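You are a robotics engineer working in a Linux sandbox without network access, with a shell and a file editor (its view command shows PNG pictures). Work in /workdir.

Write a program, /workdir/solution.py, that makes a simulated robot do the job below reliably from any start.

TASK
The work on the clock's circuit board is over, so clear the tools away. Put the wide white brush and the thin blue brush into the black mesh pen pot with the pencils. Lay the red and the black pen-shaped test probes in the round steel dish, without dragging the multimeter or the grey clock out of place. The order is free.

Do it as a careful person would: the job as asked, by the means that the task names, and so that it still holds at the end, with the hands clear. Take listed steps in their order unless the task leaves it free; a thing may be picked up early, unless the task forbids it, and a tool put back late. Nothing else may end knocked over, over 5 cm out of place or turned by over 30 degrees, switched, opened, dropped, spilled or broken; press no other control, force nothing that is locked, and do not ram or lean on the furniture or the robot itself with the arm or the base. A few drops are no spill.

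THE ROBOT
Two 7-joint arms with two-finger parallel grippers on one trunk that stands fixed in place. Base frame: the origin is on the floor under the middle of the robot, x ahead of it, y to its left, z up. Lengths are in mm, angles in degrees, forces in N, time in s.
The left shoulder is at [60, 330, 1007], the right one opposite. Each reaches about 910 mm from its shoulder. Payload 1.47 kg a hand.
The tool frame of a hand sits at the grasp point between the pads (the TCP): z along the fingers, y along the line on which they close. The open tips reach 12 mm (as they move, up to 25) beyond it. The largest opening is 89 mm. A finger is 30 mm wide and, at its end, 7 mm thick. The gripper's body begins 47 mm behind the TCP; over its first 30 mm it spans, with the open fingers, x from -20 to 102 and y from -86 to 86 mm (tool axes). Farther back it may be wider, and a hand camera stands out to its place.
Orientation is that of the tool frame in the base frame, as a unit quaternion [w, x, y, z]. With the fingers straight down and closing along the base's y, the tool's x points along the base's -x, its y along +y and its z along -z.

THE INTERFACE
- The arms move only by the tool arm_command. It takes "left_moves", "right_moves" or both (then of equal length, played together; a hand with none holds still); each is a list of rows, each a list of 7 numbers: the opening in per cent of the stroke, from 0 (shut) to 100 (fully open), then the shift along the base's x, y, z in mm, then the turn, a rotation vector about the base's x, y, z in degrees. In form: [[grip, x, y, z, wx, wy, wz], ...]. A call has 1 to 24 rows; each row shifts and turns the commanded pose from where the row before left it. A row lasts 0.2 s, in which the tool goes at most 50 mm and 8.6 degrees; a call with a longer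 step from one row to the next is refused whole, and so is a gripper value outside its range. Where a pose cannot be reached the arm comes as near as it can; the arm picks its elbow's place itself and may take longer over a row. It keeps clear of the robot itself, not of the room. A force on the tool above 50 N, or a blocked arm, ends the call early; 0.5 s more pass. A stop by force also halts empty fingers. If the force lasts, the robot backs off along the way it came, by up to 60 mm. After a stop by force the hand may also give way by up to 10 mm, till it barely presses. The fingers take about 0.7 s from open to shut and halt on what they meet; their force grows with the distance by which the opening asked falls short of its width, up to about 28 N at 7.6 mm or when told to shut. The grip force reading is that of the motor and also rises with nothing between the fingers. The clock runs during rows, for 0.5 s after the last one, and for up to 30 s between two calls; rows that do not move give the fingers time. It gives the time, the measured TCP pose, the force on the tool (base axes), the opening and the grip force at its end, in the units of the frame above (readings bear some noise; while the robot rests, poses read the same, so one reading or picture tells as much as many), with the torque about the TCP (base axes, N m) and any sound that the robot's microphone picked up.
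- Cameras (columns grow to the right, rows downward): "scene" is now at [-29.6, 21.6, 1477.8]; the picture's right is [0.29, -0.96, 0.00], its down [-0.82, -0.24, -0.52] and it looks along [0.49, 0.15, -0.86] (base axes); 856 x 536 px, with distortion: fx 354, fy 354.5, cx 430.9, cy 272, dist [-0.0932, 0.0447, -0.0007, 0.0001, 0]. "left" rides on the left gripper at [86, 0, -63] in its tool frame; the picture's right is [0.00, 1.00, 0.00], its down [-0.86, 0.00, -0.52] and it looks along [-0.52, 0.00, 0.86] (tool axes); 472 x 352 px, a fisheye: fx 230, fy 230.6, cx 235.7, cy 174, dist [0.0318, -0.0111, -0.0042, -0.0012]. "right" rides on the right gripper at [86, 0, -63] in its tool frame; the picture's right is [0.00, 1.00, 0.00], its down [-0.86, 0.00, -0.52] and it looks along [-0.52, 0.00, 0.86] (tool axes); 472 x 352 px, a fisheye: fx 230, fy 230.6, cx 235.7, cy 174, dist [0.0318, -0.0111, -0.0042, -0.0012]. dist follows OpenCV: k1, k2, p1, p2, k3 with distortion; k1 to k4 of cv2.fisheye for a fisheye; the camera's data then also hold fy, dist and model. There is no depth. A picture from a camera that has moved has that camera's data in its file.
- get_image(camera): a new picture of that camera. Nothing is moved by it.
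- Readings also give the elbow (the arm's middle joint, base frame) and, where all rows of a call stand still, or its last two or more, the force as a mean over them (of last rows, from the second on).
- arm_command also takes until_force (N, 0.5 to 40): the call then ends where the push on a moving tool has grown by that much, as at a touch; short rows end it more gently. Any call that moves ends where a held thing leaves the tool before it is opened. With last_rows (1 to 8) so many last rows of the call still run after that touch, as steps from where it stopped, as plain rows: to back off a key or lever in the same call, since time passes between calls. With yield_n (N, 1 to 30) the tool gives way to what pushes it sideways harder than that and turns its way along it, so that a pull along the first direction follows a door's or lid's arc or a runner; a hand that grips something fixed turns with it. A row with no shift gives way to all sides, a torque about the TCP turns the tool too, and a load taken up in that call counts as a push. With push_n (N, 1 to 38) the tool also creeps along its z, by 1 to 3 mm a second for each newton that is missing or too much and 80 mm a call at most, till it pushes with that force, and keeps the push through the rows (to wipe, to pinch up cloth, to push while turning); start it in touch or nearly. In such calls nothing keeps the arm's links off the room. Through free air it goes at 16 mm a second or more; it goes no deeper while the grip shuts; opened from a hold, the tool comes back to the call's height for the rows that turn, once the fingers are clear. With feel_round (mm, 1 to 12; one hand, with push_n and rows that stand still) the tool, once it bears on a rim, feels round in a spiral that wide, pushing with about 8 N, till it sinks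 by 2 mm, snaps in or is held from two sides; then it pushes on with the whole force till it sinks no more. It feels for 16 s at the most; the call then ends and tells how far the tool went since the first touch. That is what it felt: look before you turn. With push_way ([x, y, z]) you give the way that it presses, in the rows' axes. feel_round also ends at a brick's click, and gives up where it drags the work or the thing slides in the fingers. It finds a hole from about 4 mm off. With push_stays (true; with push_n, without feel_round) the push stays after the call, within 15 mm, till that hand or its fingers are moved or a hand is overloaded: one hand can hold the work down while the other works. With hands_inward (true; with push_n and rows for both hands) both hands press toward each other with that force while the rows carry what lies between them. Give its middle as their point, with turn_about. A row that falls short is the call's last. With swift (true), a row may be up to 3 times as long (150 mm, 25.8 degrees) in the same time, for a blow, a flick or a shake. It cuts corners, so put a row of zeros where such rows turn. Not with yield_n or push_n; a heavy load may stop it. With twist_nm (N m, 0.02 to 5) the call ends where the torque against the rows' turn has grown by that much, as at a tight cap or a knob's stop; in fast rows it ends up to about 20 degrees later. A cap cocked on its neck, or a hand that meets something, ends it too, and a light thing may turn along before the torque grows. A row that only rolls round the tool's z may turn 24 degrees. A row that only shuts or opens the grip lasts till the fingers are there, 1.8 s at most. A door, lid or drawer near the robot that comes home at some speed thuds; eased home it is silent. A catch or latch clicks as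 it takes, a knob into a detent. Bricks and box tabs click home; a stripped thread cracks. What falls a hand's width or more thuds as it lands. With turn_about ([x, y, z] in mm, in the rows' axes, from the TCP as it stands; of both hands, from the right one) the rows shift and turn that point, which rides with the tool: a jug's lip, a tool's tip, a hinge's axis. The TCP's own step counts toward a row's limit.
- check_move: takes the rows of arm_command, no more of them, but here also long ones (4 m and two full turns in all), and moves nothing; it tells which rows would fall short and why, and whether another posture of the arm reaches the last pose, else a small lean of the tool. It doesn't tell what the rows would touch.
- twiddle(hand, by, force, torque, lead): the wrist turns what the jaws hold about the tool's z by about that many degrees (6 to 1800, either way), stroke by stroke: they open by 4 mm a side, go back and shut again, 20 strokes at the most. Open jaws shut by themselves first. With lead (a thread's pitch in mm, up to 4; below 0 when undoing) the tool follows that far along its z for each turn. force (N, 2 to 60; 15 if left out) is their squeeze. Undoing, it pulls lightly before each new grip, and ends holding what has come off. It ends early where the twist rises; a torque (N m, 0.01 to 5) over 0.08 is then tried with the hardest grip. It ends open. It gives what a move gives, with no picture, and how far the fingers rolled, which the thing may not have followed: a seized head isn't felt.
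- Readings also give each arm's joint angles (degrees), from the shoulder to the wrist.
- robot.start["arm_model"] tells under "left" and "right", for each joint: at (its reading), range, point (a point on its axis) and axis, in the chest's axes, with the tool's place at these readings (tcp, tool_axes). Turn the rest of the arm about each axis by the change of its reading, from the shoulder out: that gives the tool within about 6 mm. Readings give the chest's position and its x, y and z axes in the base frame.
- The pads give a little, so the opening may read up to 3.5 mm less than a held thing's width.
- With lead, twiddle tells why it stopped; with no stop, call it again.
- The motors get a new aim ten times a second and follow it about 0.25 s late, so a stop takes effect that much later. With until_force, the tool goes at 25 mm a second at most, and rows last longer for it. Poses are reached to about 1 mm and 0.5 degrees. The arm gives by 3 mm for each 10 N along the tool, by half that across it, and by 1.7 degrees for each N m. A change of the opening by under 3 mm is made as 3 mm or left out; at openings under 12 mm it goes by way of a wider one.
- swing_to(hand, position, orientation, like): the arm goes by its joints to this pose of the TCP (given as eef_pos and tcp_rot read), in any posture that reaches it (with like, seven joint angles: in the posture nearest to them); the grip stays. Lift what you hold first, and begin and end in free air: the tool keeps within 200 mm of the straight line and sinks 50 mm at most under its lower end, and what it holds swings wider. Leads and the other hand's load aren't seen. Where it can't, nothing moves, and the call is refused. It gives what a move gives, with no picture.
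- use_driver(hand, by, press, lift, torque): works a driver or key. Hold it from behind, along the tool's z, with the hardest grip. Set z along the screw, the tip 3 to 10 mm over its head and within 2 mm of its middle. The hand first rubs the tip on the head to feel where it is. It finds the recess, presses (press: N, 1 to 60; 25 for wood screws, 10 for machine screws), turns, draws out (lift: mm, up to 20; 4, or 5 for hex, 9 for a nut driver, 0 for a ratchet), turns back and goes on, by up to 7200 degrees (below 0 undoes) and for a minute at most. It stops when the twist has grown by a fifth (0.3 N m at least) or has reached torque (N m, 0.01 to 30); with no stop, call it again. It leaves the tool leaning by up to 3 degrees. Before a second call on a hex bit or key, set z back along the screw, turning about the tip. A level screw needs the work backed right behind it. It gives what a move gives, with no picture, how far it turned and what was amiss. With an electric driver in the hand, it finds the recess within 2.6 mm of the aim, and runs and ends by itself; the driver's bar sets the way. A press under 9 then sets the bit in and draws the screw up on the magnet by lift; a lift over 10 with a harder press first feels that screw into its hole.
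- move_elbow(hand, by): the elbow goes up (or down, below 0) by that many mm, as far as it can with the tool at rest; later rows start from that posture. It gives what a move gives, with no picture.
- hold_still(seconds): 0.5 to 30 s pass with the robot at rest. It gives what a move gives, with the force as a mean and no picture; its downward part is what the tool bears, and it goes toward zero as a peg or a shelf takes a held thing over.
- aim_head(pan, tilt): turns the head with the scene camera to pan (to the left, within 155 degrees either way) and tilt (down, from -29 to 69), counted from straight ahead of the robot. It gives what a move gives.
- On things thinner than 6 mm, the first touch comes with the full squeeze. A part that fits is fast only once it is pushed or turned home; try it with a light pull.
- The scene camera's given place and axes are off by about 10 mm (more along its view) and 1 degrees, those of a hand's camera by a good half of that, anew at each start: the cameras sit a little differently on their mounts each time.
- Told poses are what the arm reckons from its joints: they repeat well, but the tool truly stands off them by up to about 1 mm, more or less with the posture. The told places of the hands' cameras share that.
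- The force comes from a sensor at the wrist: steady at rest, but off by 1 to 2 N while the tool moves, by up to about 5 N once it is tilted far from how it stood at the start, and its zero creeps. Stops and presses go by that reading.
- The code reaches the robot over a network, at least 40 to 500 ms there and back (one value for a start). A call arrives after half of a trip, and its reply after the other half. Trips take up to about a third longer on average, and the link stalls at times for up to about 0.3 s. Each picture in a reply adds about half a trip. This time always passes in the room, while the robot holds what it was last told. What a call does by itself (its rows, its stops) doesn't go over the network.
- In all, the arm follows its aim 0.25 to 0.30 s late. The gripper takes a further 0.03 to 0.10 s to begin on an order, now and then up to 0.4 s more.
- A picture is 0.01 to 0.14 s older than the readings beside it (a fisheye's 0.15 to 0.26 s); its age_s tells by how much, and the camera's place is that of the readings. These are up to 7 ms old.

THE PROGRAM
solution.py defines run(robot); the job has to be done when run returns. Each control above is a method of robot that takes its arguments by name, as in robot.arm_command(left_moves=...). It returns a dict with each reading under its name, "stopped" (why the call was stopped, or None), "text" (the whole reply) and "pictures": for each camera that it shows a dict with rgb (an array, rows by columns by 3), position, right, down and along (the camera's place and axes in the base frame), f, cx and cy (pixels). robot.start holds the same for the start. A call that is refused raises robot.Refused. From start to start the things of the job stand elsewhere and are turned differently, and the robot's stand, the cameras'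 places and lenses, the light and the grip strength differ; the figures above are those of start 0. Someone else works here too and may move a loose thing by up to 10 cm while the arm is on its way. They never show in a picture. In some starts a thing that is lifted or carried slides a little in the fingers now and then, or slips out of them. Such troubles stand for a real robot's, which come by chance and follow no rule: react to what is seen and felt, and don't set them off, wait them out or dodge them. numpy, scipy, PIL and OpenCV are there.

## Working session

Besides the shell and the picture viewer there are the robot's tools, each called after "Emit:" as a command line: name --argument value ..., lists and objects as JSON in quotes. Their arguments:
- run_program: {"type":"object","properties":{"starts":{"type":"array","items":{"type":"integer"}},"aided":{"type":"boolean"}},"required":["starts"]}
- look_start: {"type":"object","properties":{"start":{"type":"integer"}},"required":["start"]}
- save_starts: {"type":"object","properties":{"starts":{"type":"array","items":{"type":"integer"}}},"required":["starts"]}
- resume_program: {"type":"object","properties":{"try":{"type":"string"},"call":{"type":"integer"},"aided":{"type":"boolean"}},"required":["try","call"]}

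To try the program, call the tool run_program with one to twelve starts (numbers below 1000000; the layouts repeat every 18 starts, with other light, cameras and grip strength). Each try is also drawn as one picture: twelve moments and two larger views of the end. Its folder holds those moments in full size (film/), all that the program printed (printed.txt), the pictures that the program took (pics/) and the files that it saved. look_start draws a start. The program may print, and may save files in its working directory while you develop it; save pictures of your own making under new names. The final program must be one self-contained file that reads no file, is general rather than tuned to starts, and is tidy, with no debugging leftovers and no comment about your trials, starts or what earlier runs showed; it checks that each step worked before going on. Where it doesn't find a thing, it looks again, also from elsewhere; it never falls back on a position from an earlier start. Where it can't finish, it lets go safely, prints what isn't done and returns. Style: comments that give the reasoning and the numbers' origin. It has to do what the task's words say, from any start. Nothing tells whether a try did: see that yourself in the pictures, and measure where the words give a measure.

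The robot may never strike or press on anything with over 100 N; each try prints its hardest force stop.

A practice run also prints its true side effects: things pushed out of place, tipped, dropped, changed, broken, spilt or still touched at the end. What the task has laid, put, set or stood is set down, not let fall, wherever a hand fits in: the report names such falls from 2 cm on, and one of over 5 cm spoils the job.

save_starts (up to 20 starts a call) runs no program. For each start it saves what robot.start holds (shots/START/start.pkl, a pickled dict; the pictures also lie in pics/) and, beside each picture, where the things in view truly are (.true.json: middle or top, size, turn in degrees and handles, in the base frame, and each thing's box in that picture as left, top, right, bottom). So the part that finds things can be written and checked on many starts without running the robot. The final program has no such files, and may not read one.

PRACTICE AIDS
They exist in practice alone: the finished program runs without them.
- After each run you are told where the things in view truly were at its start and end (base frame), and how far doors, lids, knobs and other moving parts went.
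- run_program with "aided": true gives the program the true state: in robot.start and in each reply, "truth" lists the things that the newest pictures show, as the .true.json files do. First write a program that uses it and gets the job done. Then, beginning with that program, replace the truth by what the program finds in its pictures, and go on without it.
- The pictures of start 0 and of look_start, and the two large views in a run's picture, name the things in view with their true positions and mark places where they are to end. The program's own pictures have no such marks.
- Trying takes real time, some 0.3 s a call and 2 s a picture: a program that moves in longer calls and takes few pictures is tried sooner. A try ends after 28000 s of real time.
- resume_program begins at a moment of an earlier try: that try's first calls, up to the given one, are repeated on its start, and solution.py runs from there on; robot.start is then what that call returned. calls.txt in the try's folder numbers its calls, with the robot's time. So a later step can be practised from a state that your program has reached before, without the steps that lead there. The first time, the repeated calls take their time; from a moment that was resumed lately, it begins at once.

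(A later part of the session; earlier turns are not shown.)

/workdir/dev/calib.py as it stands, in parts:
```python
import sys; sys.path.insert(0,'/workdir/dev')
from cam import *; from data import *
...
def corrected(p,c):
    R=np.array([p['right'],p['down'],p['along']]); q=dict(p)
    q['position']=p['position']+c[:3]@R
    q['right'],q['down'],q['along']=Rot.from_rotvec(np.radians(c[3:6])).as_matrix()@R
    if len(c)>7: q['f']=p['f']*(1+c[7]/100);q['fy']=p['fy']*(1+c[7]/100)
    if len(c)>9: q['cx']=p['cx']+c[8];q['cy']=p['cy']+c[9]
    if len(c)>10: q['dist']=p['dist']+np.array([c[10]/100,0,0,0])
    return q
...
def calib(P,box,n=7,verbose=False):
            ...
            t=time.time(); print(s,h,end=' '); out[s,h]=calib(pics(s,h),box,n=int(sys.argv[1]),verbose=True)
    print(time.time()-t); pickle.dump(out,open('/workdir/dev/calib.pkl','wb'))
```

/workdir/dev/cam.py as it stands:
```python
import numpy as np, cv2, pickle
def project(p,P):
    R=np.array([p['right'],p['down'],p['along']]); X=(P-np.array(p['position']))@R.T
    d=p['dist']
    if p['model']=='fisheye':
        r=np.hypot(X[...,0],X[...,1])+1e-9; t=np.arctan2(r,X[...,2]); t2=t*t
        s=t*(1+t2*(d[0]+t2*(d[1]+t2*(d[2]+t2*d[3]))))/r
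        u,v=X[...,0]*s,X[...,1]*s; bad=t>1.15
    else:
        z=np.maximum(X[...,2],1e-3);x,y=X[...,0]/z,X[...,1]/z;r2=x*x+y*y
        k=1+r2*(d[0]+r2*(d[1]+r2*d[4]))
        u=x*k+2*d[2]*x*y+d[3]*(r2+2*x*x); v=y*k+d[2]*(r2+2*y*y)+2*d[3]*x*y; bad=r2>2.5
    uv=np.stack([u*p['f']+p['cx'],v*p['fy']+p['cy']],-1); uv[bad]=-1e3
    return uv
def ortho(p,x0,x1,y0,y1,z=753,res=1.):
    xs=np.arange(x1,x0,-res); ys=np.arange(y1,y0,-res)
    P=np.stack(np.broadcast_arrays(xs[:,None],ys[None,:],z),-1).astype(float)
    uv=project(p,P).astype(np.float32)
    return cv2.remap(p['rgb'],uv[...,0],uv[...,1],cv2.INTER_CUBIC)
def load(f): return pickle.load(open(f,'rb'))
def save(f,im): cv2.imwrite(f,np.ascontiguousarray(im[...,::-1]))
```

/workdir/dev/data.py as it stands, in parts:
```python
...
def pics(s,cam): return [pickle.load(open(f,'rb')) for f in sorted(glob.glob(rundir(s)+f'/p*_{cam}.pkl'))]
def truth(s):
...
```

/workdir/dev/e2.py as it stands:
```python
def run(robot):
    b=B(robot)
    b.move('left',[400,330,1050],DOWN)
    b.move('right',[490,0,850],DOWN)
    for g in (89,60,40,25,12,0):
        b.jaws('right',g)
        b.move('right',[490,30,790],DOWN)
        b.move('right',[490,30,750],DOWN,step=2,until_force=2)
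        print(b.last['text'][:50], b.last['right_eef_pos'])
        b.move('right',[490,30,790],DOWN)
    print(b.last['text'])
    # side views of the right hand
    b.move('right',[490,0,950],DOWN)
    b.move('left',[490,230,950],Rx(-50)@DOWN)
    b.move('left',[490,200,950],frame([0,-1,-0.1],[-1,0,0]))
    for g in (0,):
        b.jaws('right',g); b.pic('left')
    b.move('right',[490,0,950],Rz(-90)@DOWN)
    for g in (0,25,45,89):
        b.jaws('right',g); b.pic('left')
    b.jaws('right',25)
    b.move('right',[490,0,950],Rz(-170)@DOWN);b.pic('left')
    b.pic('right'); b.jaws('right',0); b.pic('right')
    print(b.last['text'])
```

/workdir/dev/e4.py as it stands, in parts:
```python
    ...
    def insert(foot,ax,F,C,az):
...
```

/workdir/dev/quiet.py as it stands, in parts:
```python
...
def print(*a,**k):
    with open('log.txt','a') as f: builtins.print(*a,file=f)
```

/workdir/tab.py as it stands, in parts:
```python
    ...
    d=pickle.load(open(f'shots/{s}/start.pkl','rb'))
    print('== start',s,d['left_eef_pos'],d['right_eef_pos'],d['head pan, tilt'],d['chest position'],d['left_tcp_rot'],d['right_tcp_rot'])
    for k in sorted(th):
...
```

View /workdir/v/a.png

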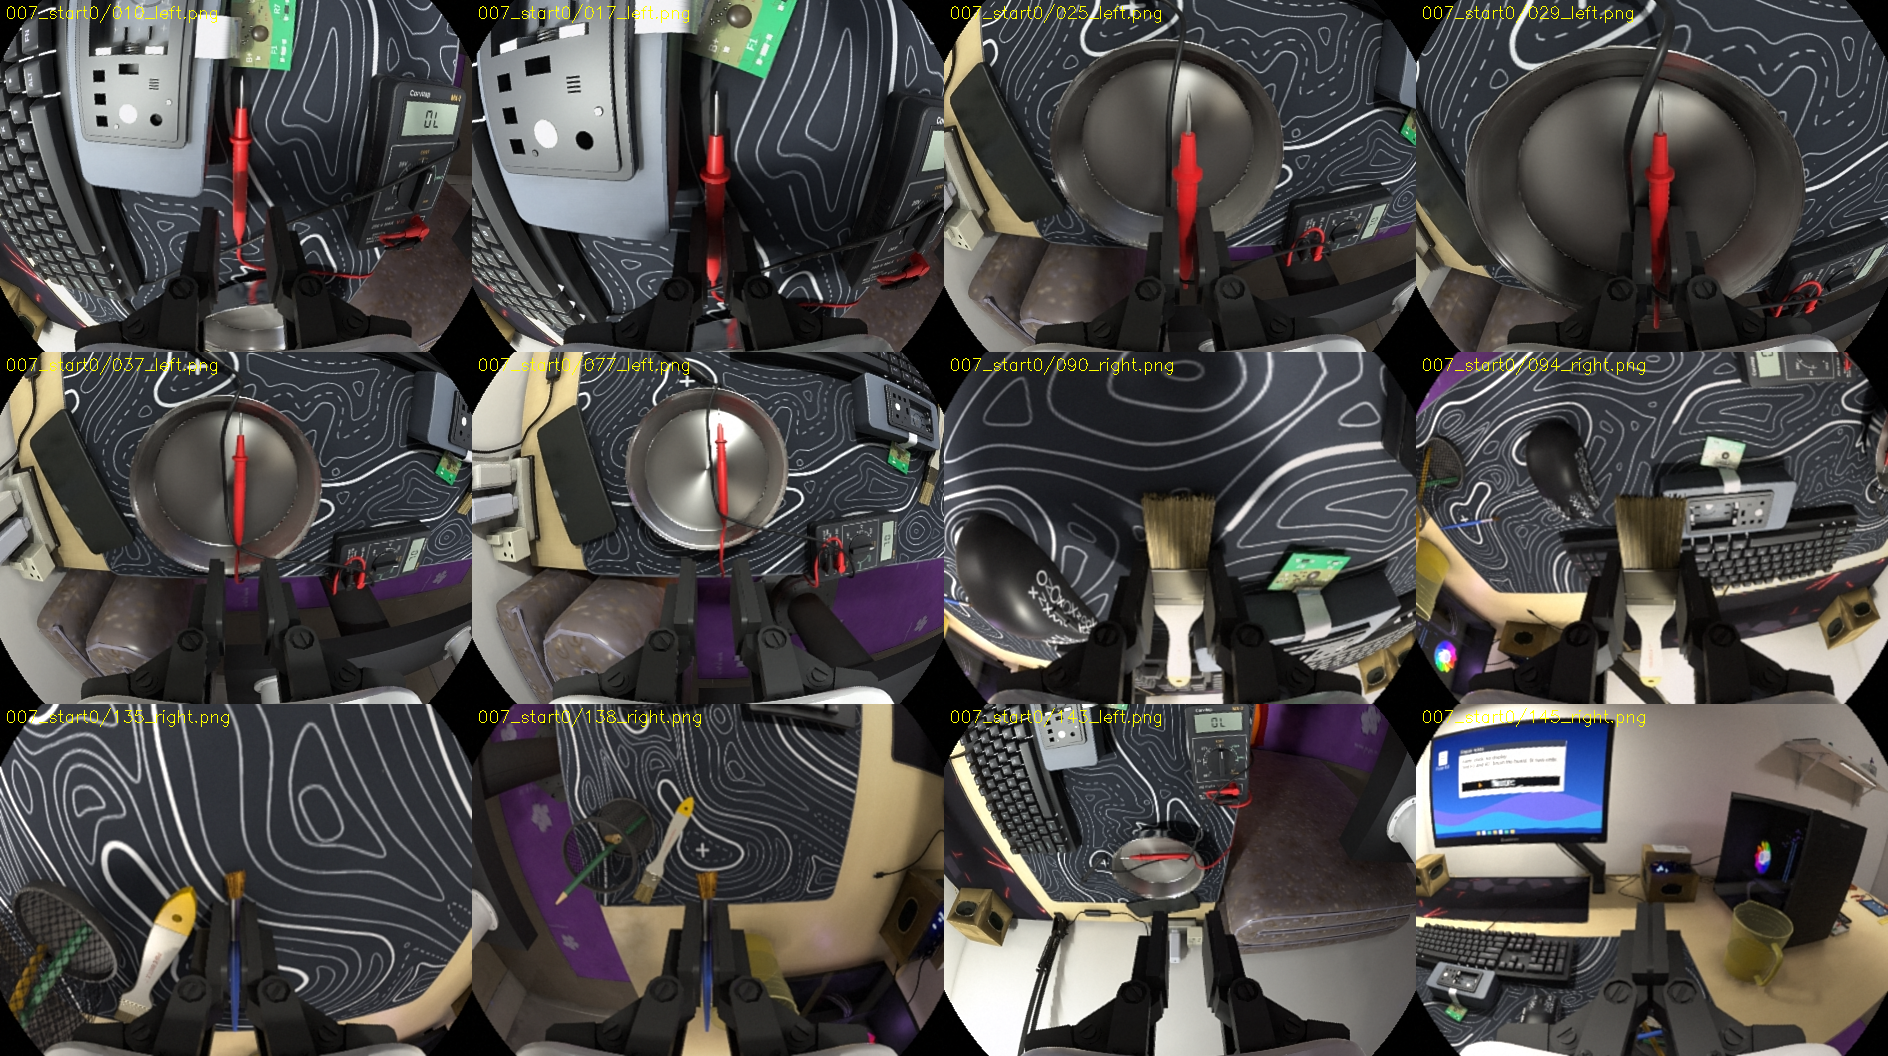

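```bash
cd /workdir
cat > dev/t3.py <<'E'
import sys; sys.path.insert(0,'/workdir/dev')
from calib import *
from scipy.ndimage import map_coordinates as mc
C=pickle.load(open('dev/calib.pkl','rb'))
def rz(views,c,rs,zs):
    th=np.radians(np.arange(0,360,4)); out=0
    for p in views:
        g=cv2.GaussianBlur(np.log(p['rgb'].astype(np.float32).mean(2)+10),(0,0),.6)
        P=np.stack(np.broadcast_arrays(c[0]+rs[None,:,None]*np.cos(th),c[1]+rs[None,:,None]*np.sin(th),zs[:,None,None]),-1)
        uv=project(p,P); v=mc(g,[uv[...,1],uv[...,0]],order=1); d=np.abs(np.gradient(v,axis=1)); ok=(uv[...,1]<225)&(uv[...,1]>3)&(uv[...,0]>3)&(uv[...,0]<468)
        out=out+(np.minimum(d,.15)*ok).sum(2)/ok.sum(2).clip(20)
    return out
o=[]
for s in (3,8,10):
    T=truth(s)
    a=rz([corrected(p,C[s,'left']) for p in pics(s,'left')],T['steel parts dish'][0]['centre'],np.arange(45,85,.5),np.arange(805,748,-.5))
    b=rz([corrected(p,C[s,'right']) for p in pics(s,'right')],T['pen pot'][0]['centre'],np.arange(25,55,.5),np.arange(862,748,-1.))
    for m,r0,z0,dz in((a,45,805,.5),(b,25,862,1)):
        from scipy.ndimage import maximum_filter
        pk=np.argwhere((m==maximum_filter(m,7))); pk=sorted(pk,key=lambda k:-m[tuple(k)])[:4]
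        print(s,[(r0+.5*j,z0-dz*i,round(float(m[i,j]),2)) for i,j in pk.__iter__()].__repr__().replace('np.float64',''))
# hand outline
import glob
fs=sorted(glob.glob('runs/003_start0/p*_left.pkl'))
ims=[]
for k,ax in((1,'y'),(2,'y'),(3,'y'),(0,'x')):
    p=corrected(load(fs[k]),C[0,'left']); st=p['state']; t=np.array(st['right_eef_pos']); q=st['right_tcp_rot']; R=Rot.from_quat([*q[1:],q[0]]).as_matrix()
    u=np.arange(-120,120,.5);v=np.arange(-260,40,.5)
    off=R[:,0]*0 if ax=='y' else R[:,1]*0
    P=t+off+u[None,:,None]*R[:,1 if ax=='y' else 0]+v[:,None,None]*R[:,2]
    uv=project(p,P).astype(np.float32); im=cv2.remap(p['rgb'],uv[...,0],uv[...,1],cv2.INTER_CUBIC)
    im=(255*(im/255.)**.6).astype(np.uint8); g=im.copy()
    for x in range(0,480,40): cv2.line(g,(x,0),(x,600),(255,255,0) if x!=240 else (255,0,0))
    for y in range(0,600,40): cv2.line(g,(0,y),(480,y),(255,255,0) if y!=520 else (255,0,0))
    ims.append(cv2.addWeighted(im,.6,g,.4,0))
save('v/a.png',np.hstack(ims))
E
python3 dev/t3.py
```

```text
3 [((76.0), (791.5), 0.34), ((83.5), (773.0), 0.25), ((84.5), (768.0), 0.25), ((81.5), (764.0), 0.24)]
3 [((39.5), np.int64(847), 0.37), ((40.5), np.int64(851), 0.36), ((41.5), np.int64(763), 0.28), ((41.0), np.int64(758), 0.28)]
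8 [((75.5), (795.0), 0.3), ((84.5), (777.0), 0.2), ((81.0), (783.0), 0.19), ((81.5), (785.0), 0.19)]
8 [((40.0), np.int64(849), 0.18), ((40.5), np.int64(842), 0.16), ((31.5), np.int64(862), 0.15), ((44.5), np.int64(859), 0.14)]
10 [((76.0), (794.5), 0.29), ((83.5), (780.5), 0.15), ((84.5), (778.0), 0.15), ((84.5), (797.0), 0.13)]
10 [((39.5), np.int64(846), 0.27), ((54.5), np.int64(750), 0.26), ((53.5), np.int64(757), 0.25), ((41.5), np.int64(755), 0.25)]
```

View /workdir/v/a.png

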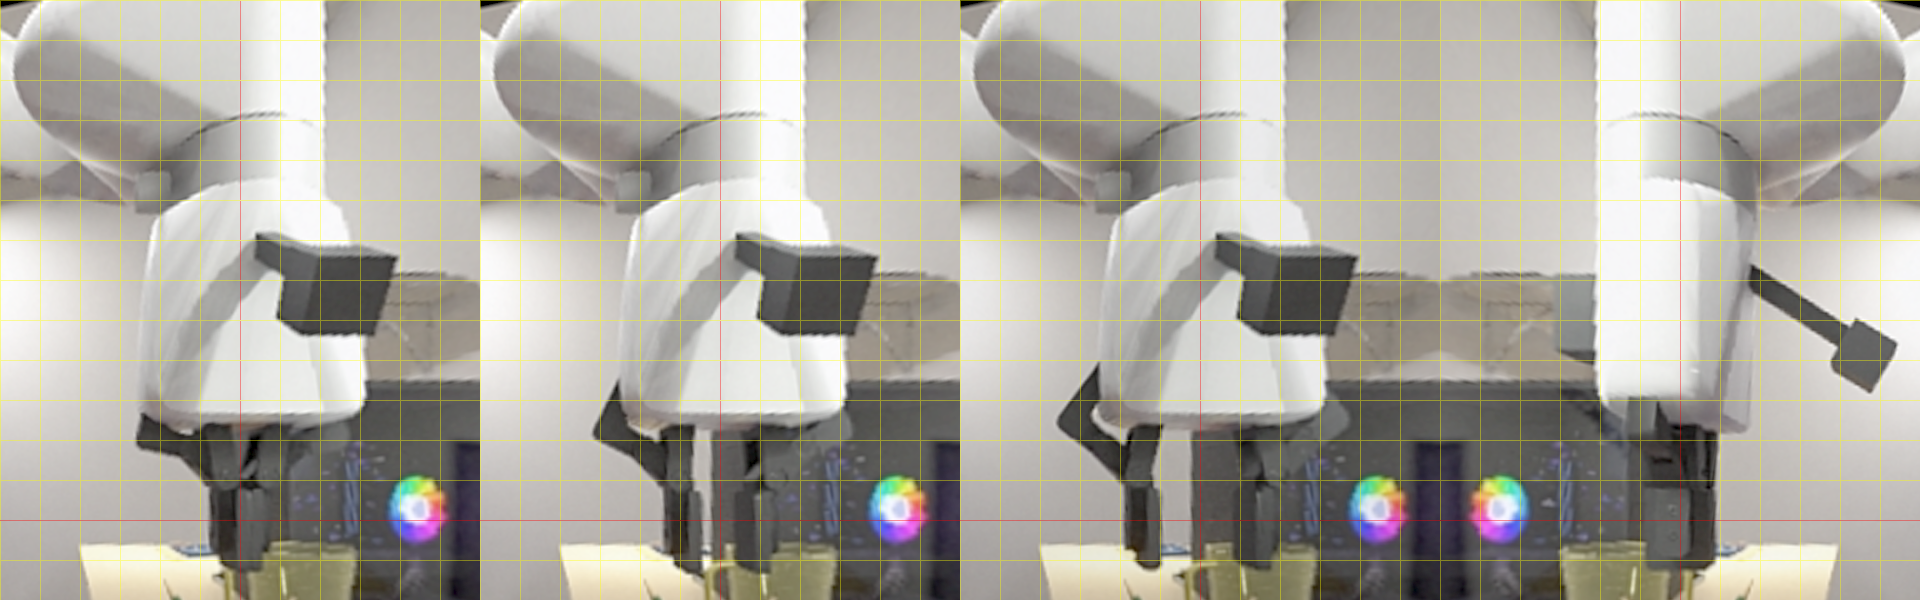

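```bash
cd /workdir && ls -la . dev runs | head -120
```

```text
.:
total 56
drwxr-xr-x  8 agent agent 4096 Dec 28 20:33 .
drwxr-xr-x 22 root  root  4096 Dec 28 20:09 ..
drwxr-xr-x  2 agent agent 4096 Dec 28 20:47 dev
-rw-r--r--  1 agent agent  388 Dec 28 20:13 mont.py
drwxr-xr-x  2 agent agent 4096 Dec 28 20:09 pics
drwxr-xr-x 23 agent agent 4096 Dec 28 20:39 runs
drwxr-xr-x 20 agent agent 4096 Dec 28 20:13 shots
-rw-r--r--  1 agent agent  622 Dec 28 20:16 show.py
-rw-r--r--  1 agent agent 7850 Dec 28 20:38 solution.py
drwxr-xr-x  3 agent agent 4096 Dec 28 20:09 start0
-rw-r--r--  1 agent agent  702 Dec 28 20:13 tab.py
drwxr-xr-x  2 agent agent 4096 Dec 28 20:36 v

dev:
total 60
drwxr-xr-x 2 agent agent 4096 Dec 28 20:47 .
drwxr-xr-x 8 agent agent 4096 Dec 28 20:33 ..
-rw-r--r-- 1 agent agent 2310 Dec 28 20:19 base.py
-rw-r--r-- 1 agent agent 3445 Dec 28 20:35 calib.pkl
-rw-r--r-- 1 agent agent 3489 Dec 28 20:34 calib.py
-rw-r--r-- 1 agent agent 1045 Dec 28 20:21 cam.py
-rw-r--r-- 1 agent agent  478 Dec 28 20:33 data.py
-rw-r--r-- 1 agent agent  914 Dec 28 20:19 e2.py
-rw-r--r-- 1 agent agent 1257 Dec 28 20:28 e3.py
-rw-r--r-- 1 agent agent 3626 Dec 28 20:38 e4.py
-rw-r--r-- 1 agent agent 1818 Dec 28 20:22 kin.py
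-rw-r--r-- 1 agent agent   96 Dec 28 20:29 quiet.py
-rw-r--r-- 1 agent agent  945 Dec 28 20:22 t1.py
-rw-r--r-- 1 agent agent 1740 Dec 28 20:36 t2.py
-rw-r--r-- 1 agent agent 2193 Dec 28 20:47 t3.py

runs:
total 92
drwxr-xr-x 23 agent agent 4096 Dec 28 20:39 .
drwxr-xr-x  8 agent agent 4096 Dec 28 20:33 ..
drwxr-xr-x  4 agent agent 4096 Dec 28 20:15 002_start0
drwxr-xr-x  4 agent agent 4096 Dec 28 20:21 003_start0
drwxr-xr-x  4 agent agent 4096 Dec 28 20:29 004_start1
drwxr-xr-x  4 agent agent 4096 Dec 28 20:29 004_start5
drwxr-xr-x  4 agent agent 4096 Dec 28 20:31 005_start0
drwxr-xr-x  4 agent agent 4096 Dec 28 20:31 005_start2
drwxr-xr-x  4 agent agent 4096 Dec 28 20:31 005_start3
drwxr-xr-x  4 agent agent 4096 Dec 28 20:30 005_start4
drwxr-xr-x  4 agent agent 4096 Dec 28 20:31 005_start6
drwxr-xr-x  4 agent agent 4096 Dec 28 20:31 005_start7
drwxr-xr-x  4 agent agent 4096 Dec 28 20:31 005_start8
drwxr-xr-x  4 agent agent 4096 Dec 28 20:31 005_start9
drwxr-xr-x  4 agent agent 4096 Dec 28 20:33 006_start10
drwxr-xr-x  4 agent agent 4096 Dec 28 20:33 006_start11
drwxr-xr-x  4 agent agent 4096 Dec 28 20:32 006_start12
drwxr-xr-x  4 agent agent 4096 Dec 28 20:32 006_start13
drwxr-xr-x  4 agent agent 4096 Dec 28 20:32 006_start14
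drwxr-xr-x  4 agent agent 4096 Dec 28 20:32 006_start15
drwxr-xr-x  4 agent agent 4096 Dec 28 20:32 006_start16
drwxr-xr-x  4 agent agent 4096 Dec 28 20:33 006_start17
drwxr-xr-x  4 agent agent 4096 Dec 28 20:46 007_start0
```

```bash
cd /workdir && for f in dev/quiet.py dev/base.py dev/kin.py dev/cam.py dev/calib.py dev/data.py dev/e3.py dev/e4.py show.py tab.py; do echo "=== $f"; cat $f; done
```

```text
=== dev/quiet.py
import builtins
def print(*a,**k):
    with open('log.txt','a') as f: builtins.print(*a,file=f)
=== dev/base.py
import numpy as np, pickle, time, cv2
from scipy.spatial.transform import Rotation as Rot

def quat2R(q): return Rot.from_quat([q[1],q[2],q[3],q[0]]).as_matrix()
def R2quat(R):
    x,y,z,w=Rot.from_matrix(R).as_quat(); return [float(w),float(x),float(y),float(z)]
DOWN=np.diag([-1.,1,-1])
def Rz(d): return Rot.from_euler('z',d,degrees=True).as_matrix()
def Ry(d): return Rot.from_euler('y',d,degrees=True).as_matrix()
def Rx(d): return Rot.from_euler('x',d,degrees=True).as_matrix()
def frame(z,x):
    z=np.array(z,float);z/=np.linalg.norm(z);x=np.array(x,float);x=x-z*(x@z);x/=np.linalg.norm(x)
    return np.c_[x,np.cross(z,x),z]
class B:
    def __init__(s,robot):
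        s.r=robot; s.last=robot.start; s.grip={'left':100,'right':100}; s.n=0
    def pose(s,h): return np.array(s.last[h+'_eef_pos']),quat2R(s.last[h+'_tcp_rot'])
    def move(s,h,p,R=None,step=40,hold=0,via=None,**k):
        p0,R0=s.pose(h)
        if R is None: R=R0
        p=np.array(p,float)
        d=p-p0; w=Rot.from_matrix(R@R0.T).as_rotvec(degrees=True)
        n=int(max(1,np.ceil(np.linalg.norm(d)/step),np.ceil(np.linalg.norm(w)/8)))
        rows=[[s.grip[h],*(d/n),*(w/n)]]*n+[[s.grip[h],0,0,0,0,0,0]]*hold
        rows=[[float(x) for x in r] for r in rows]
        while rows:
            s.last=s.r.arm_command(**{h+'_moves':rows[:24]},**k); rows=rows[24:]
            if s.last['stopped']: break
        p1,R1=s.pose(h)
        print(h,'to',np.round(p),'err',np.round(p1-p,1),np.round(Rot.from_matrix(R1@R.T).as_rotvec(degrees=True),1),s.last['stopped'],s.last[h+'_joint angles'],'F',s.last[h+'_contact_force'],'gap',s.last[h+'_finger_gap'],s.last[h+'_finger_force'],'t',s.last['t'])
    def jaws(s,h,mm):
        s.grip[h]=mm/0.889
        s.last=s.r.arm_command(**{h+'_moves':[[min(100,s.grip[h]),0,0,0,0,0,0]]*2})
        s.grip[h]=min(100,s.grip[h])
        print(h,'jaws',mm,'gap',s.last[h+'_finger_gap'],s.last[h+'_finger_force'],s.last[h+'_eef_pos'],s.last[h+'_contact_force'],s.last['stopped'],s.last['t'])
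    def pic(s,c,tag=''):
        r=s.r.get_image(camera=c)
        p=dict(r['pictures'][c]); p['truth']=r.get('truth'); p['cam']=c
        p['state']={k:v for k,v in s.last.items() if k not in('pictures','truth','text')}
        pickle.dump(p,open(f'p{s.n:02d}_{c}{tag}.pkl','wb')); s.n+=1
        return p
=== dev/kin.py
import numpy as np
from scipy.spatial.transform import Rotation as Rot
def axrot(a,t):
    K=np.array([[0,-a[2],a[1]],[a[2],0,-a[0]],[-a[1],a[0],0]])
    return np.eye(3)+np.sin(t)*K+(1-np.cos(t))*K@K
class Arm:
    def __init__(s,start,h):
        m=start['arm_model'][h]; c=np.array(start['chest position'])
        s.at=np.array(m['at']); s.rng=np.array(m['range']); s.pt=np.array(m['point'])+c
        s.ax=np.array(m['axis']); s.ax/=np.linalg.norm(s.ax,axis=1)[:,None]
        s.tcp=np.array(m['tcp'])+c; s.R0=Rot.from_matrix(np.array(m['tool_axes']).T).as_matrix()
    def fk(s,q):
        R=np.eye(3);t=np.zeros(3);P=[];A=[]
        for i in range(7):
            P.append(R@s.pt[i]+t);A.append(R@s.ax[i])
            Ri=axrot(s.ax[i],np.radians(q[i]-s.at[i]))
            t=t+R@(s.pt[i]-Ri@s.pt[i]);R=R@Ri
        return R@s.tcp+t,R@s.R0,np.array(P),np.array(A)
    def ik(s,p,R,q,j3=0,it=60):
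        q=np.array(q,float)
        for k in range(it):
            p0,R0,P,A=s.fk(q)
            e=np.r_[(p-p0)/300,Rot.from_matrix(R@R0.T).as_rotvec(),np.radians(j3-q[2])]
            if np.abs(e).max()<1e-3: return q
            J=np.vstack([np.cross(A,p0-P).T/300,A.T,np.eye(7)[2]])
            d=np.degrees(np.linalg.solve(J.T@J+1e-3*np.eye(7),J.T@e)); d*=min(1,25/np.abs(d).max())
            q=q+d
        return None
    def postures(s,p,R,j3=0):
        out=[]
        d=p-R[:,2]*247-s.pt[0]; j1=np.degrees(np.arctan2(d[1],d[0]))*s.ax[0][2]
        for j5,j6 in((0,60),(0,-40),(90,50),(-90,50)):
            q=s.ik(p,R,[j1,10,j3,100,j5,j6,0],j3)
            if q is None: continue
            q=(q+180)%360-180
            if not any(np.abs(q-o).max()<3 for o in out): out.append(q)
        return [q for q in out if s.margin(q)>0]
    def margin(s,q): return min((q-s.rng[:,0]).min(),(s.rng[:,1]-q).min())
=== dev/cam.py
import numpy as np, cv2, pickle
def project(p,P):
    R=np.array([p['right'],p['down'],p['along']]); X=(P-np.array(p['position']))@R.T
    d=p['dist']
    if p['model']=='fisheye':
        r=np.hypot(X[...,0],X[...,1])+1e-9; t=np.arctan2(r,X[...,2]); t2=t*t
        s=t*(1+t2*(d[0]+t2*(d[1]+t2*(d[2]+t2*d[3]))))/r
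        u,v=X[...,0]*s,X[...,1]*s; bad=t>1.15
    else:
        z=np.maximum(X[...,2],1e-3);x,y=X[...,0]/z,X[...,1]/z;r2=x*x+y*y
        k=1+r2*(d[0]+r2*(d[1]+r2*d[4]))
        u=x*k+2*d[2]*x*y+d[3]*(r2+2*x*x); v=y*k+d[2]*(r2+2*y*y)+2*d[3]*x*y; bad=r2>2.5
    uv=np.stack([u*p['f']+p['cx'],v*p['fy']+p['cy']],-1); uv[bad]=-1e3
    return uv
def ortho(p,x0,x1,y0,y1,z=753,res=1.):
    xs=np.arange(x1,x0,-res); ys=np.arange(y1,y0,-res)
    P=np.stack(np.broadcast_arrays(xs[:,None],ys[None,:],z),-1).astype(float)
    uv=project(p,P).astype(np.float32)
    return cv2.remap(p['rgb'],uv[...,0],uv[...,1],cv2.INTER_CUBIC)
def load(f): return pickle.load(open(f,'rb'))
def save(f,im): cv2.imwrite(f,np.ascontiguousarray(im[...,::-1]))
=== dev/calib.py
import sys; sys.path.insert(0,'/workdir/dev')
from cam import *; from data import *
from scipy.optimize import least_squares
from scipy.spatial.transform import Rotation as Rot
def corrected(p,c):
    R=np.array([p['right'],p['down'],p['along']]); q=dict(p)
    q['position']=p['position']+c[:3]@R
    q['right'],q['down'],q['along']=Rot.from_rotvec(np.radians(c[3:6])).as_matrix()@R
    if len(c)>7: q['f']=p['f']*(1+c[7]/100);q['fy']=p['fy']*(1+c[7]/100)
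    if len(c)>9: q['cx']=p['cx']+c[8];q['cy']=p['cy']+c[9]
    if len(c)>10: q['dist']=p['dist']+np.array([c[10]/100,0,0,0])
    return q
def rays(p,uv):
    K=np.array([[p['f'],0,p['cx']],[0,p['fy'],p['cy']],[0,0,1]])
    xy=cv2.fisheye.undistortPoints(uv.reshape(-1,1,2).astype(float),K,np.array(p['dist'],float)).reshape(-1,2)
    return np.c_[xy,np.ones(len(xy))]@np.array([p['right'],p['down'],p['along']])
def onplane(p,uv,z):
    d=rays(p,uv); return p['position']+d*((z-p['position'][2])/d[:,2])[:,None]
def calib(P,box,n=7,verbose=False):
    x0,x1,y0,y1=box; c=np.zeros(n); c[6]=753
    for S in (22,5):
        Q=[corrected(p,c) for p in P]; G=[]
        xs=np.arange(x1,x0,-1.); ys=np.arange(y1,y0,-1.)
        W=np.stack(np.broadcast_arrays(xs[:,None],ys[None,:],c[6]),-1)
        for q in Q:
            uv=project(q,W).astype(np.float32)
            g=cv2.remap(cv2.cvtColor(q['rgb'],cv2.COLOR_RGB2GRAY),uv[...,0],uv[...,1],cv2.INTER_CUBIC).astype(np.float32)
            g=np.log(g+20); g=cv2.GaussianBlur(g,(0,0),1)-cv2.GaussianBlur(g,(0,0),4)
            ok=(uv[...,0]>10)&(uv[...,0]<462)&(uv[...,1]>3)&(uv[...,1]<300)&(np.linalg.norm(W-q['position'],axis=-1)<1.6*(q['position'][2]-c[6]))
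            G.append((g,cv2.erode(ok.astype(np.uint8),np.ones((41,41)),borderValue=0),uv))
        M=[]
        for i in range(len(P)):
            for j in range(i):
                m=G[i][1]&G[j][1]; m[:20+S]=0;m[-21-S:]=0;m[:,:20+S]=0;m[:,-21-S:]=0
                pts=cv2.goodFeaturesToTrack(G[i][0],80,0.01,18,mask=m,blockSize=15)
                a=[];b=[]
                for u,v in ([] if pts is None else pts[:,0].astype(int)):
                    r=cv2.matchTemplate(G[j][0][v-20-S:v+21+S,u-20-S:u+21+S],G[i][0][v-20:v+21,u-20:u+21],cv2.TM_CCOEFF_NORMED)
                    _,mx,_,(du,dv)=cv2.minMaxLoc(r)
                    if mx<0.7 or min(du,dv)==0 or max(du,dv)==2*S: continue
                    sub=lambda l,m,h:0.5*(l-h)/(l-2*m+h-1e-9)
                    fu=du-S+sub(*r[dv,du-1:du+2]);fv=dv-S+sub(*r[dv-1:dv+2,du])
                    a.append(W[v,u]);b.append(W[v,u]-[fv,fu,0])
                if a: M.append((i,j,project(Q[i],np.array(a)),project(Q[j],np.array(b))))
        def res(c):
            Q=[corrected(p,c) for p in P]
            return np.concatenate([(onplane(Q[i],a,c[6])-onplane(Q[j],b,c[6]))[:,:2].ravel() for i,j,a,b in M])
        c=least_squares(lambda c:np.r_[res(c),c[:3]/5,c[3:6]/.5,c[7:]/3],c,loss='cauchy',f_scale=1.5 if S>10 else .6).x
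        r=np.linalg.norm(res(c).reshape(-1,2),axis=1)
    if verbose: print(np.round(c,2),len(r),np.round(np.percentile(r,[50,75,90]),2))
    return c
if __name__=='__main__':
    np.set_printoptions(suppress=True,linewidth=200)
    import time; out={}
    for s in range(18):
        for h,box in(('right',(380,920,-350,250)),('left',(380,920,50,680))):
            t=time.time(); print(s,h,end=' '); out[s,h]=calib(pics(s,h),box,n=int(sys.argv[1]),verbose=True)
    print(time.time()-t); pickle.dump(out,open('/workdir/dev/calib.pkl','wb'))
=== dev/data.py
import glob,pickle,json,numpy as np
def rundir(s): return [d for d in glob.glob(f'/workdir/runs/00[456]_start{s}')][0]
def pics(s,cam): return [pickle.load(open(f,'rb')) for f in sorted(glob.glob(rundir(s)+f'/p*_{cam}.pkl'))]
def truth(s):
    th={}
    for c in ('left','right','scene'):
        for p in pics(s,c):
            for t in p['truth']: th[(t['name'],tuple(t['centre']))]=t
    out={}
    for t in th.values(): out.setdefault(t['name'],[]).append(t)
    return out
=== dev/e3.py
CAM=np.array([86,0,-63.])
def view(c,yaw,tilt):
    R=Rz(yaw)@Ry(tilt)@DOWN
    return np.array(c)-R@CAM,R
def swing(b,A,h,p,R):
    q0=np.array(b.last[h+'_joint angles'])
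    qs=A.postures(p,R); q=min(qs,key=lambda q:abs(q[4]))
    try:
        b.last=b.r.swing_to(hand=h,position=[float(x) for x in p],orientation=R2quat(R),like=[float(x) for x in q])
    except b.r.Refused as e:
        print('REFUSED',e); return
    p1,R1=b.pose(h)
    print(h,'swing',np.round(p),'err',np.round(p1-p,1),b.last['stopped'],np.round(q),b.last[h+'_joint angles'],b.last[h+'_elbow'],b.last['t'])
def run(robot):
    b=B(robot); A={h:Arm(robot.start,h) for h in('left','right')}
    VR=[((520,-100,1090),-40,10),((560,-220,1070),-100,25),((720,-160,1070),-170,31),((660,40,1040),-150,25),((520,-60,1070),-200,20)]
    VL=[((520,330,1080),40,10),((620,480,1020),110,25),((760,480,1020),190,31),((700,280,1020),170,25),((540,260,1020),100,20)]
    for v in VR:
        swing(b,A['right'],'right',*view(*v)); b.pic('right')
    swing(b,A['right'],'right',*view((450,-330,1150),-180,10))
    for v in VL:
        swing(b,A['left'],'left',*view(*v)); b.pic('left')
    swing(b,A['left'],'left',*view((450,400,1150),180,10))
    robot.aim_head(pan=12,tilt=50)
    b.pic('scene')
=== dev/e4.py
CAM=np.array([86,0,-63.])
def view(c,yaw,tilt):
    R=Rz(yaw)@Ry(tilt)@DOWN
    return np.array(c)-R@CAM,R
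def swing(b,A,h,p,R):
    qs=A[h].postures(np.array(p,float),R); q=min(qs,key=lambda q:abs(q[4]))
    try:
        b.last=b.r.swing_to(hand=h,position=[float(x) for x in p],orientation=R2quat(R),like=[float(x) for x in q])
    except b.r.Refused as e:
        print('REFUSED',e); return
    p1,R1=b.pose(h)
    print(h,'swing',np.round(p),'err',np.round(p1-p,1),b.last['stopped'],np.round(q),b.last[h+'_joint angles'],b.last[h+'_elbow'],b.last[h+'_finger_gap'],b.last['t'])
def look(b,c):
    b.last=b.r.hold_still(seconds=0.5); p=b.pic(c)
    print('  T',[(t['name'],t['centre'],t.get('yaw'),t.get('tilt'),t.get('foot_top_z')) for t in p['truth'] if 'probe' in t['name'] or 'brush' in t['name'] or 'pencil' in t['name']])
def dirv(yaw): return np.array([np.cos(np.radians(yaw)),np.sin(np.radians(yaw)),0])
def run(robot):
    b=B(robot); A={h:Arm(robot.start,h) for h in('left','right')}
    U=np.array([0,0,1.])
    swing(b,A,'right',*view((450,-330,1150),-180,10))
    h='left'; dish=np.array([572,444,753.])
    for c,yaw,side,off,tl in (((607,271,753),-88,1,-13,0),((739,515,753),97,-1,13,8)):
        a=dirv(yaw); g=np.array(c)-15*a; R=Ry(-tl)@frame(-U,side*a)
        b.jaws(h,24); swing(b,A,h,g+U*150-R[:,2]*25,R); look(b,h)
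        b.move(h,g-R[:,2]*25+U*40,R); look(b,h)
        b.move(h,g-R[:,2]*25+U*8,R)
        b.move(h,g-R[:,2]*25-U*4,R,step=2,until_force=2)
        b.move(h,b.pose(h)[0]+U*1.5,R); b.jaws(h,0); look(b,h)
        b.move(h,b.pose(h)[0]+U*70,R,step=20); look(b,h)
        a2=dirv(0 if yaw<0 else 20); R2=frame(-U,side*a2); t=dish+np.cross(U,a2)*off-15*a2+U*25
        b.move(h,t+U*75,R2,step=20); look(b,h)
        b.move(h,t+U*12,R2,step=15); look(b,h)
        b.move(h,t-U*4,R2,step=2,until_force=2)
        b.jaws(h,18); look(b,h); b.move(h,t+U*110,R2,step=15); look(b,h)
    swing(b,A,h,*view((560,440,1000),180,20)); look(b,h)
    swing(b,A,h,*view((450,400,1150),180,10))
    h='right'; pot=np.array([534,-165,757.])
    # flat brush
    a=dirv(171)*np.cos(np.radians(12))-U*np.sin(np.radians(12)); c=np.array([629,106,774.])
    R=frame(-U*np.cos(.2)-dirv(171)*np.sin(.2),a); g=c+44*a; p=g-R[:,2]*17
    b.jaws(h,42); swing(b,A,h,p+U*120,R); look(b,h)
    b.move(h,p+U*20,R); b.move(h,p,R,step=3,until_force=2); b.jaws(h,0); look(b,h)
    p1,R1=b.pose(h); foot=R1.T@(c-89*a-p1); ax=R1.T@a
    b.move(h,p+U*150,R,step=20); look(b,h)
    def insert(foot,ax,F,C,az):
        u=(C-F)/np.linalg.norm(C-F)
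        R=frame(u,dirv(az))@frame(ax,[0,0,1]).T
        p=F-R@foot
        swing(b,A,h,p+u*150,R)
        swing(b,A,'left',*view((pot[0],pot[1]+330,1030),90,-20)); look(b,'left'); look(b,h)
        b.move(h,p+u*110,R); b.move(h,p+u*15,R,step=5,until_force=2); look(b,'left')
        b.move(h,p-u*8,R,step=2,until_force=1.5); look(b,'left')
        b.jaws(h,b.last[h+'_finger_gap']+14); look(b,'left')
        b.move(h,b.pose(h)[0]-R[:,2]*50,R,step=10); b.move(h,b.pose(h)[0]+U*100,R); look(b,'left')
        swing(b,A,'left',*view((450,400,1150),180,10))
    n=dirv(-40); insert(foot,ax,pot+n*14,pot+n*32+U*94,-40)
    a=dirv(88); c=np.array([641,-207,756.]); R=frame(-U,a); g=c+52*a; p=g+U*22
    b.jaws(h,20); swing(b,A,h,p+U*200,R); look(b,h)
    b.move(h,p+U*10,R); b.move(h,p-U*4,R,step=2,until_force=2); b.move(h,b.pose(h)[0]+U*0.7,R); b.jaws(h,0); look(b,h)
    p1,R1=b.pose(h); foot=R1.T@(c-84*a-p1); ax=R1.T@a
    b.move(h,p+U*200,R,step=20); look(b,h)
    insert(foot,ax,pot-n*16,pot-n*33+U*94,-10)
    b.jaws(h,89); swing(b,A,h,*view((520,-165,1090),-180,20)); look(b,h)
=== show.py
import cv2,numpy as np,sys
# show.py out scale cols files...
out,sc,cols=sys.argv[1],float(sys.argv[2]),int(sys.argv[3])
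ims=[]
for f in sys.argv[4:]:
    im=cv2.resize(cv2.imread(f),None,fx=sc,fy=sc,interpolation=cv2.INTER_CUBIC if sc>1 else cv2.INTER_AREA)
    cv2.putText(im,'/'.join(f.split('/')[1::2])[-34:],(5,18),0,0.55,(0,255,255),1); ims.append(im)
H=max(i.shape[0] for i in ims);W=max(i.shape[1] for i in ims)
ims=[cv2.copyMakeBorder(i,0,H-i.shape[0],0,W-i.shape[1],0) for i in ims]
while len(ims)%cols: ims.append(ims[0]*0)
cv2.imwrite(out,np.vstack([np.hstack(ims[i:i+cols]) for i in range(0,len(ims),cols)]))
=== tab.py
import json,pickle,sys
for s in range(18):
    th={}
    for c in ['scene','left','right']:
        for t in json.load(open(f'shots/{s}/pics/000_{c}.true.json'))['things']:
            th[(t['name'],tuple(t['centre']))]=t
    d=pickle.load(open(f'shots/{s}/start.pkl','rb'))
    print('== start',s,d['left_eef_pos'],d['right_eef_pos'],d['head pan, tilt'],d['chest position'],d['left_tcp_rot'],d['right_tcp_rot'])
    for k in sorted(th):
        t=th[k]
        if t['name'] in('range dial','test lead plug','ribbon cable','clock circuit board'):continue
        if t['name']=='test lead': continue
        print('  ',t['name'],t['centre'],t.get('size'),t.get('yaw'),t.get('tilt'),t.get('foot_top_z'))
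```

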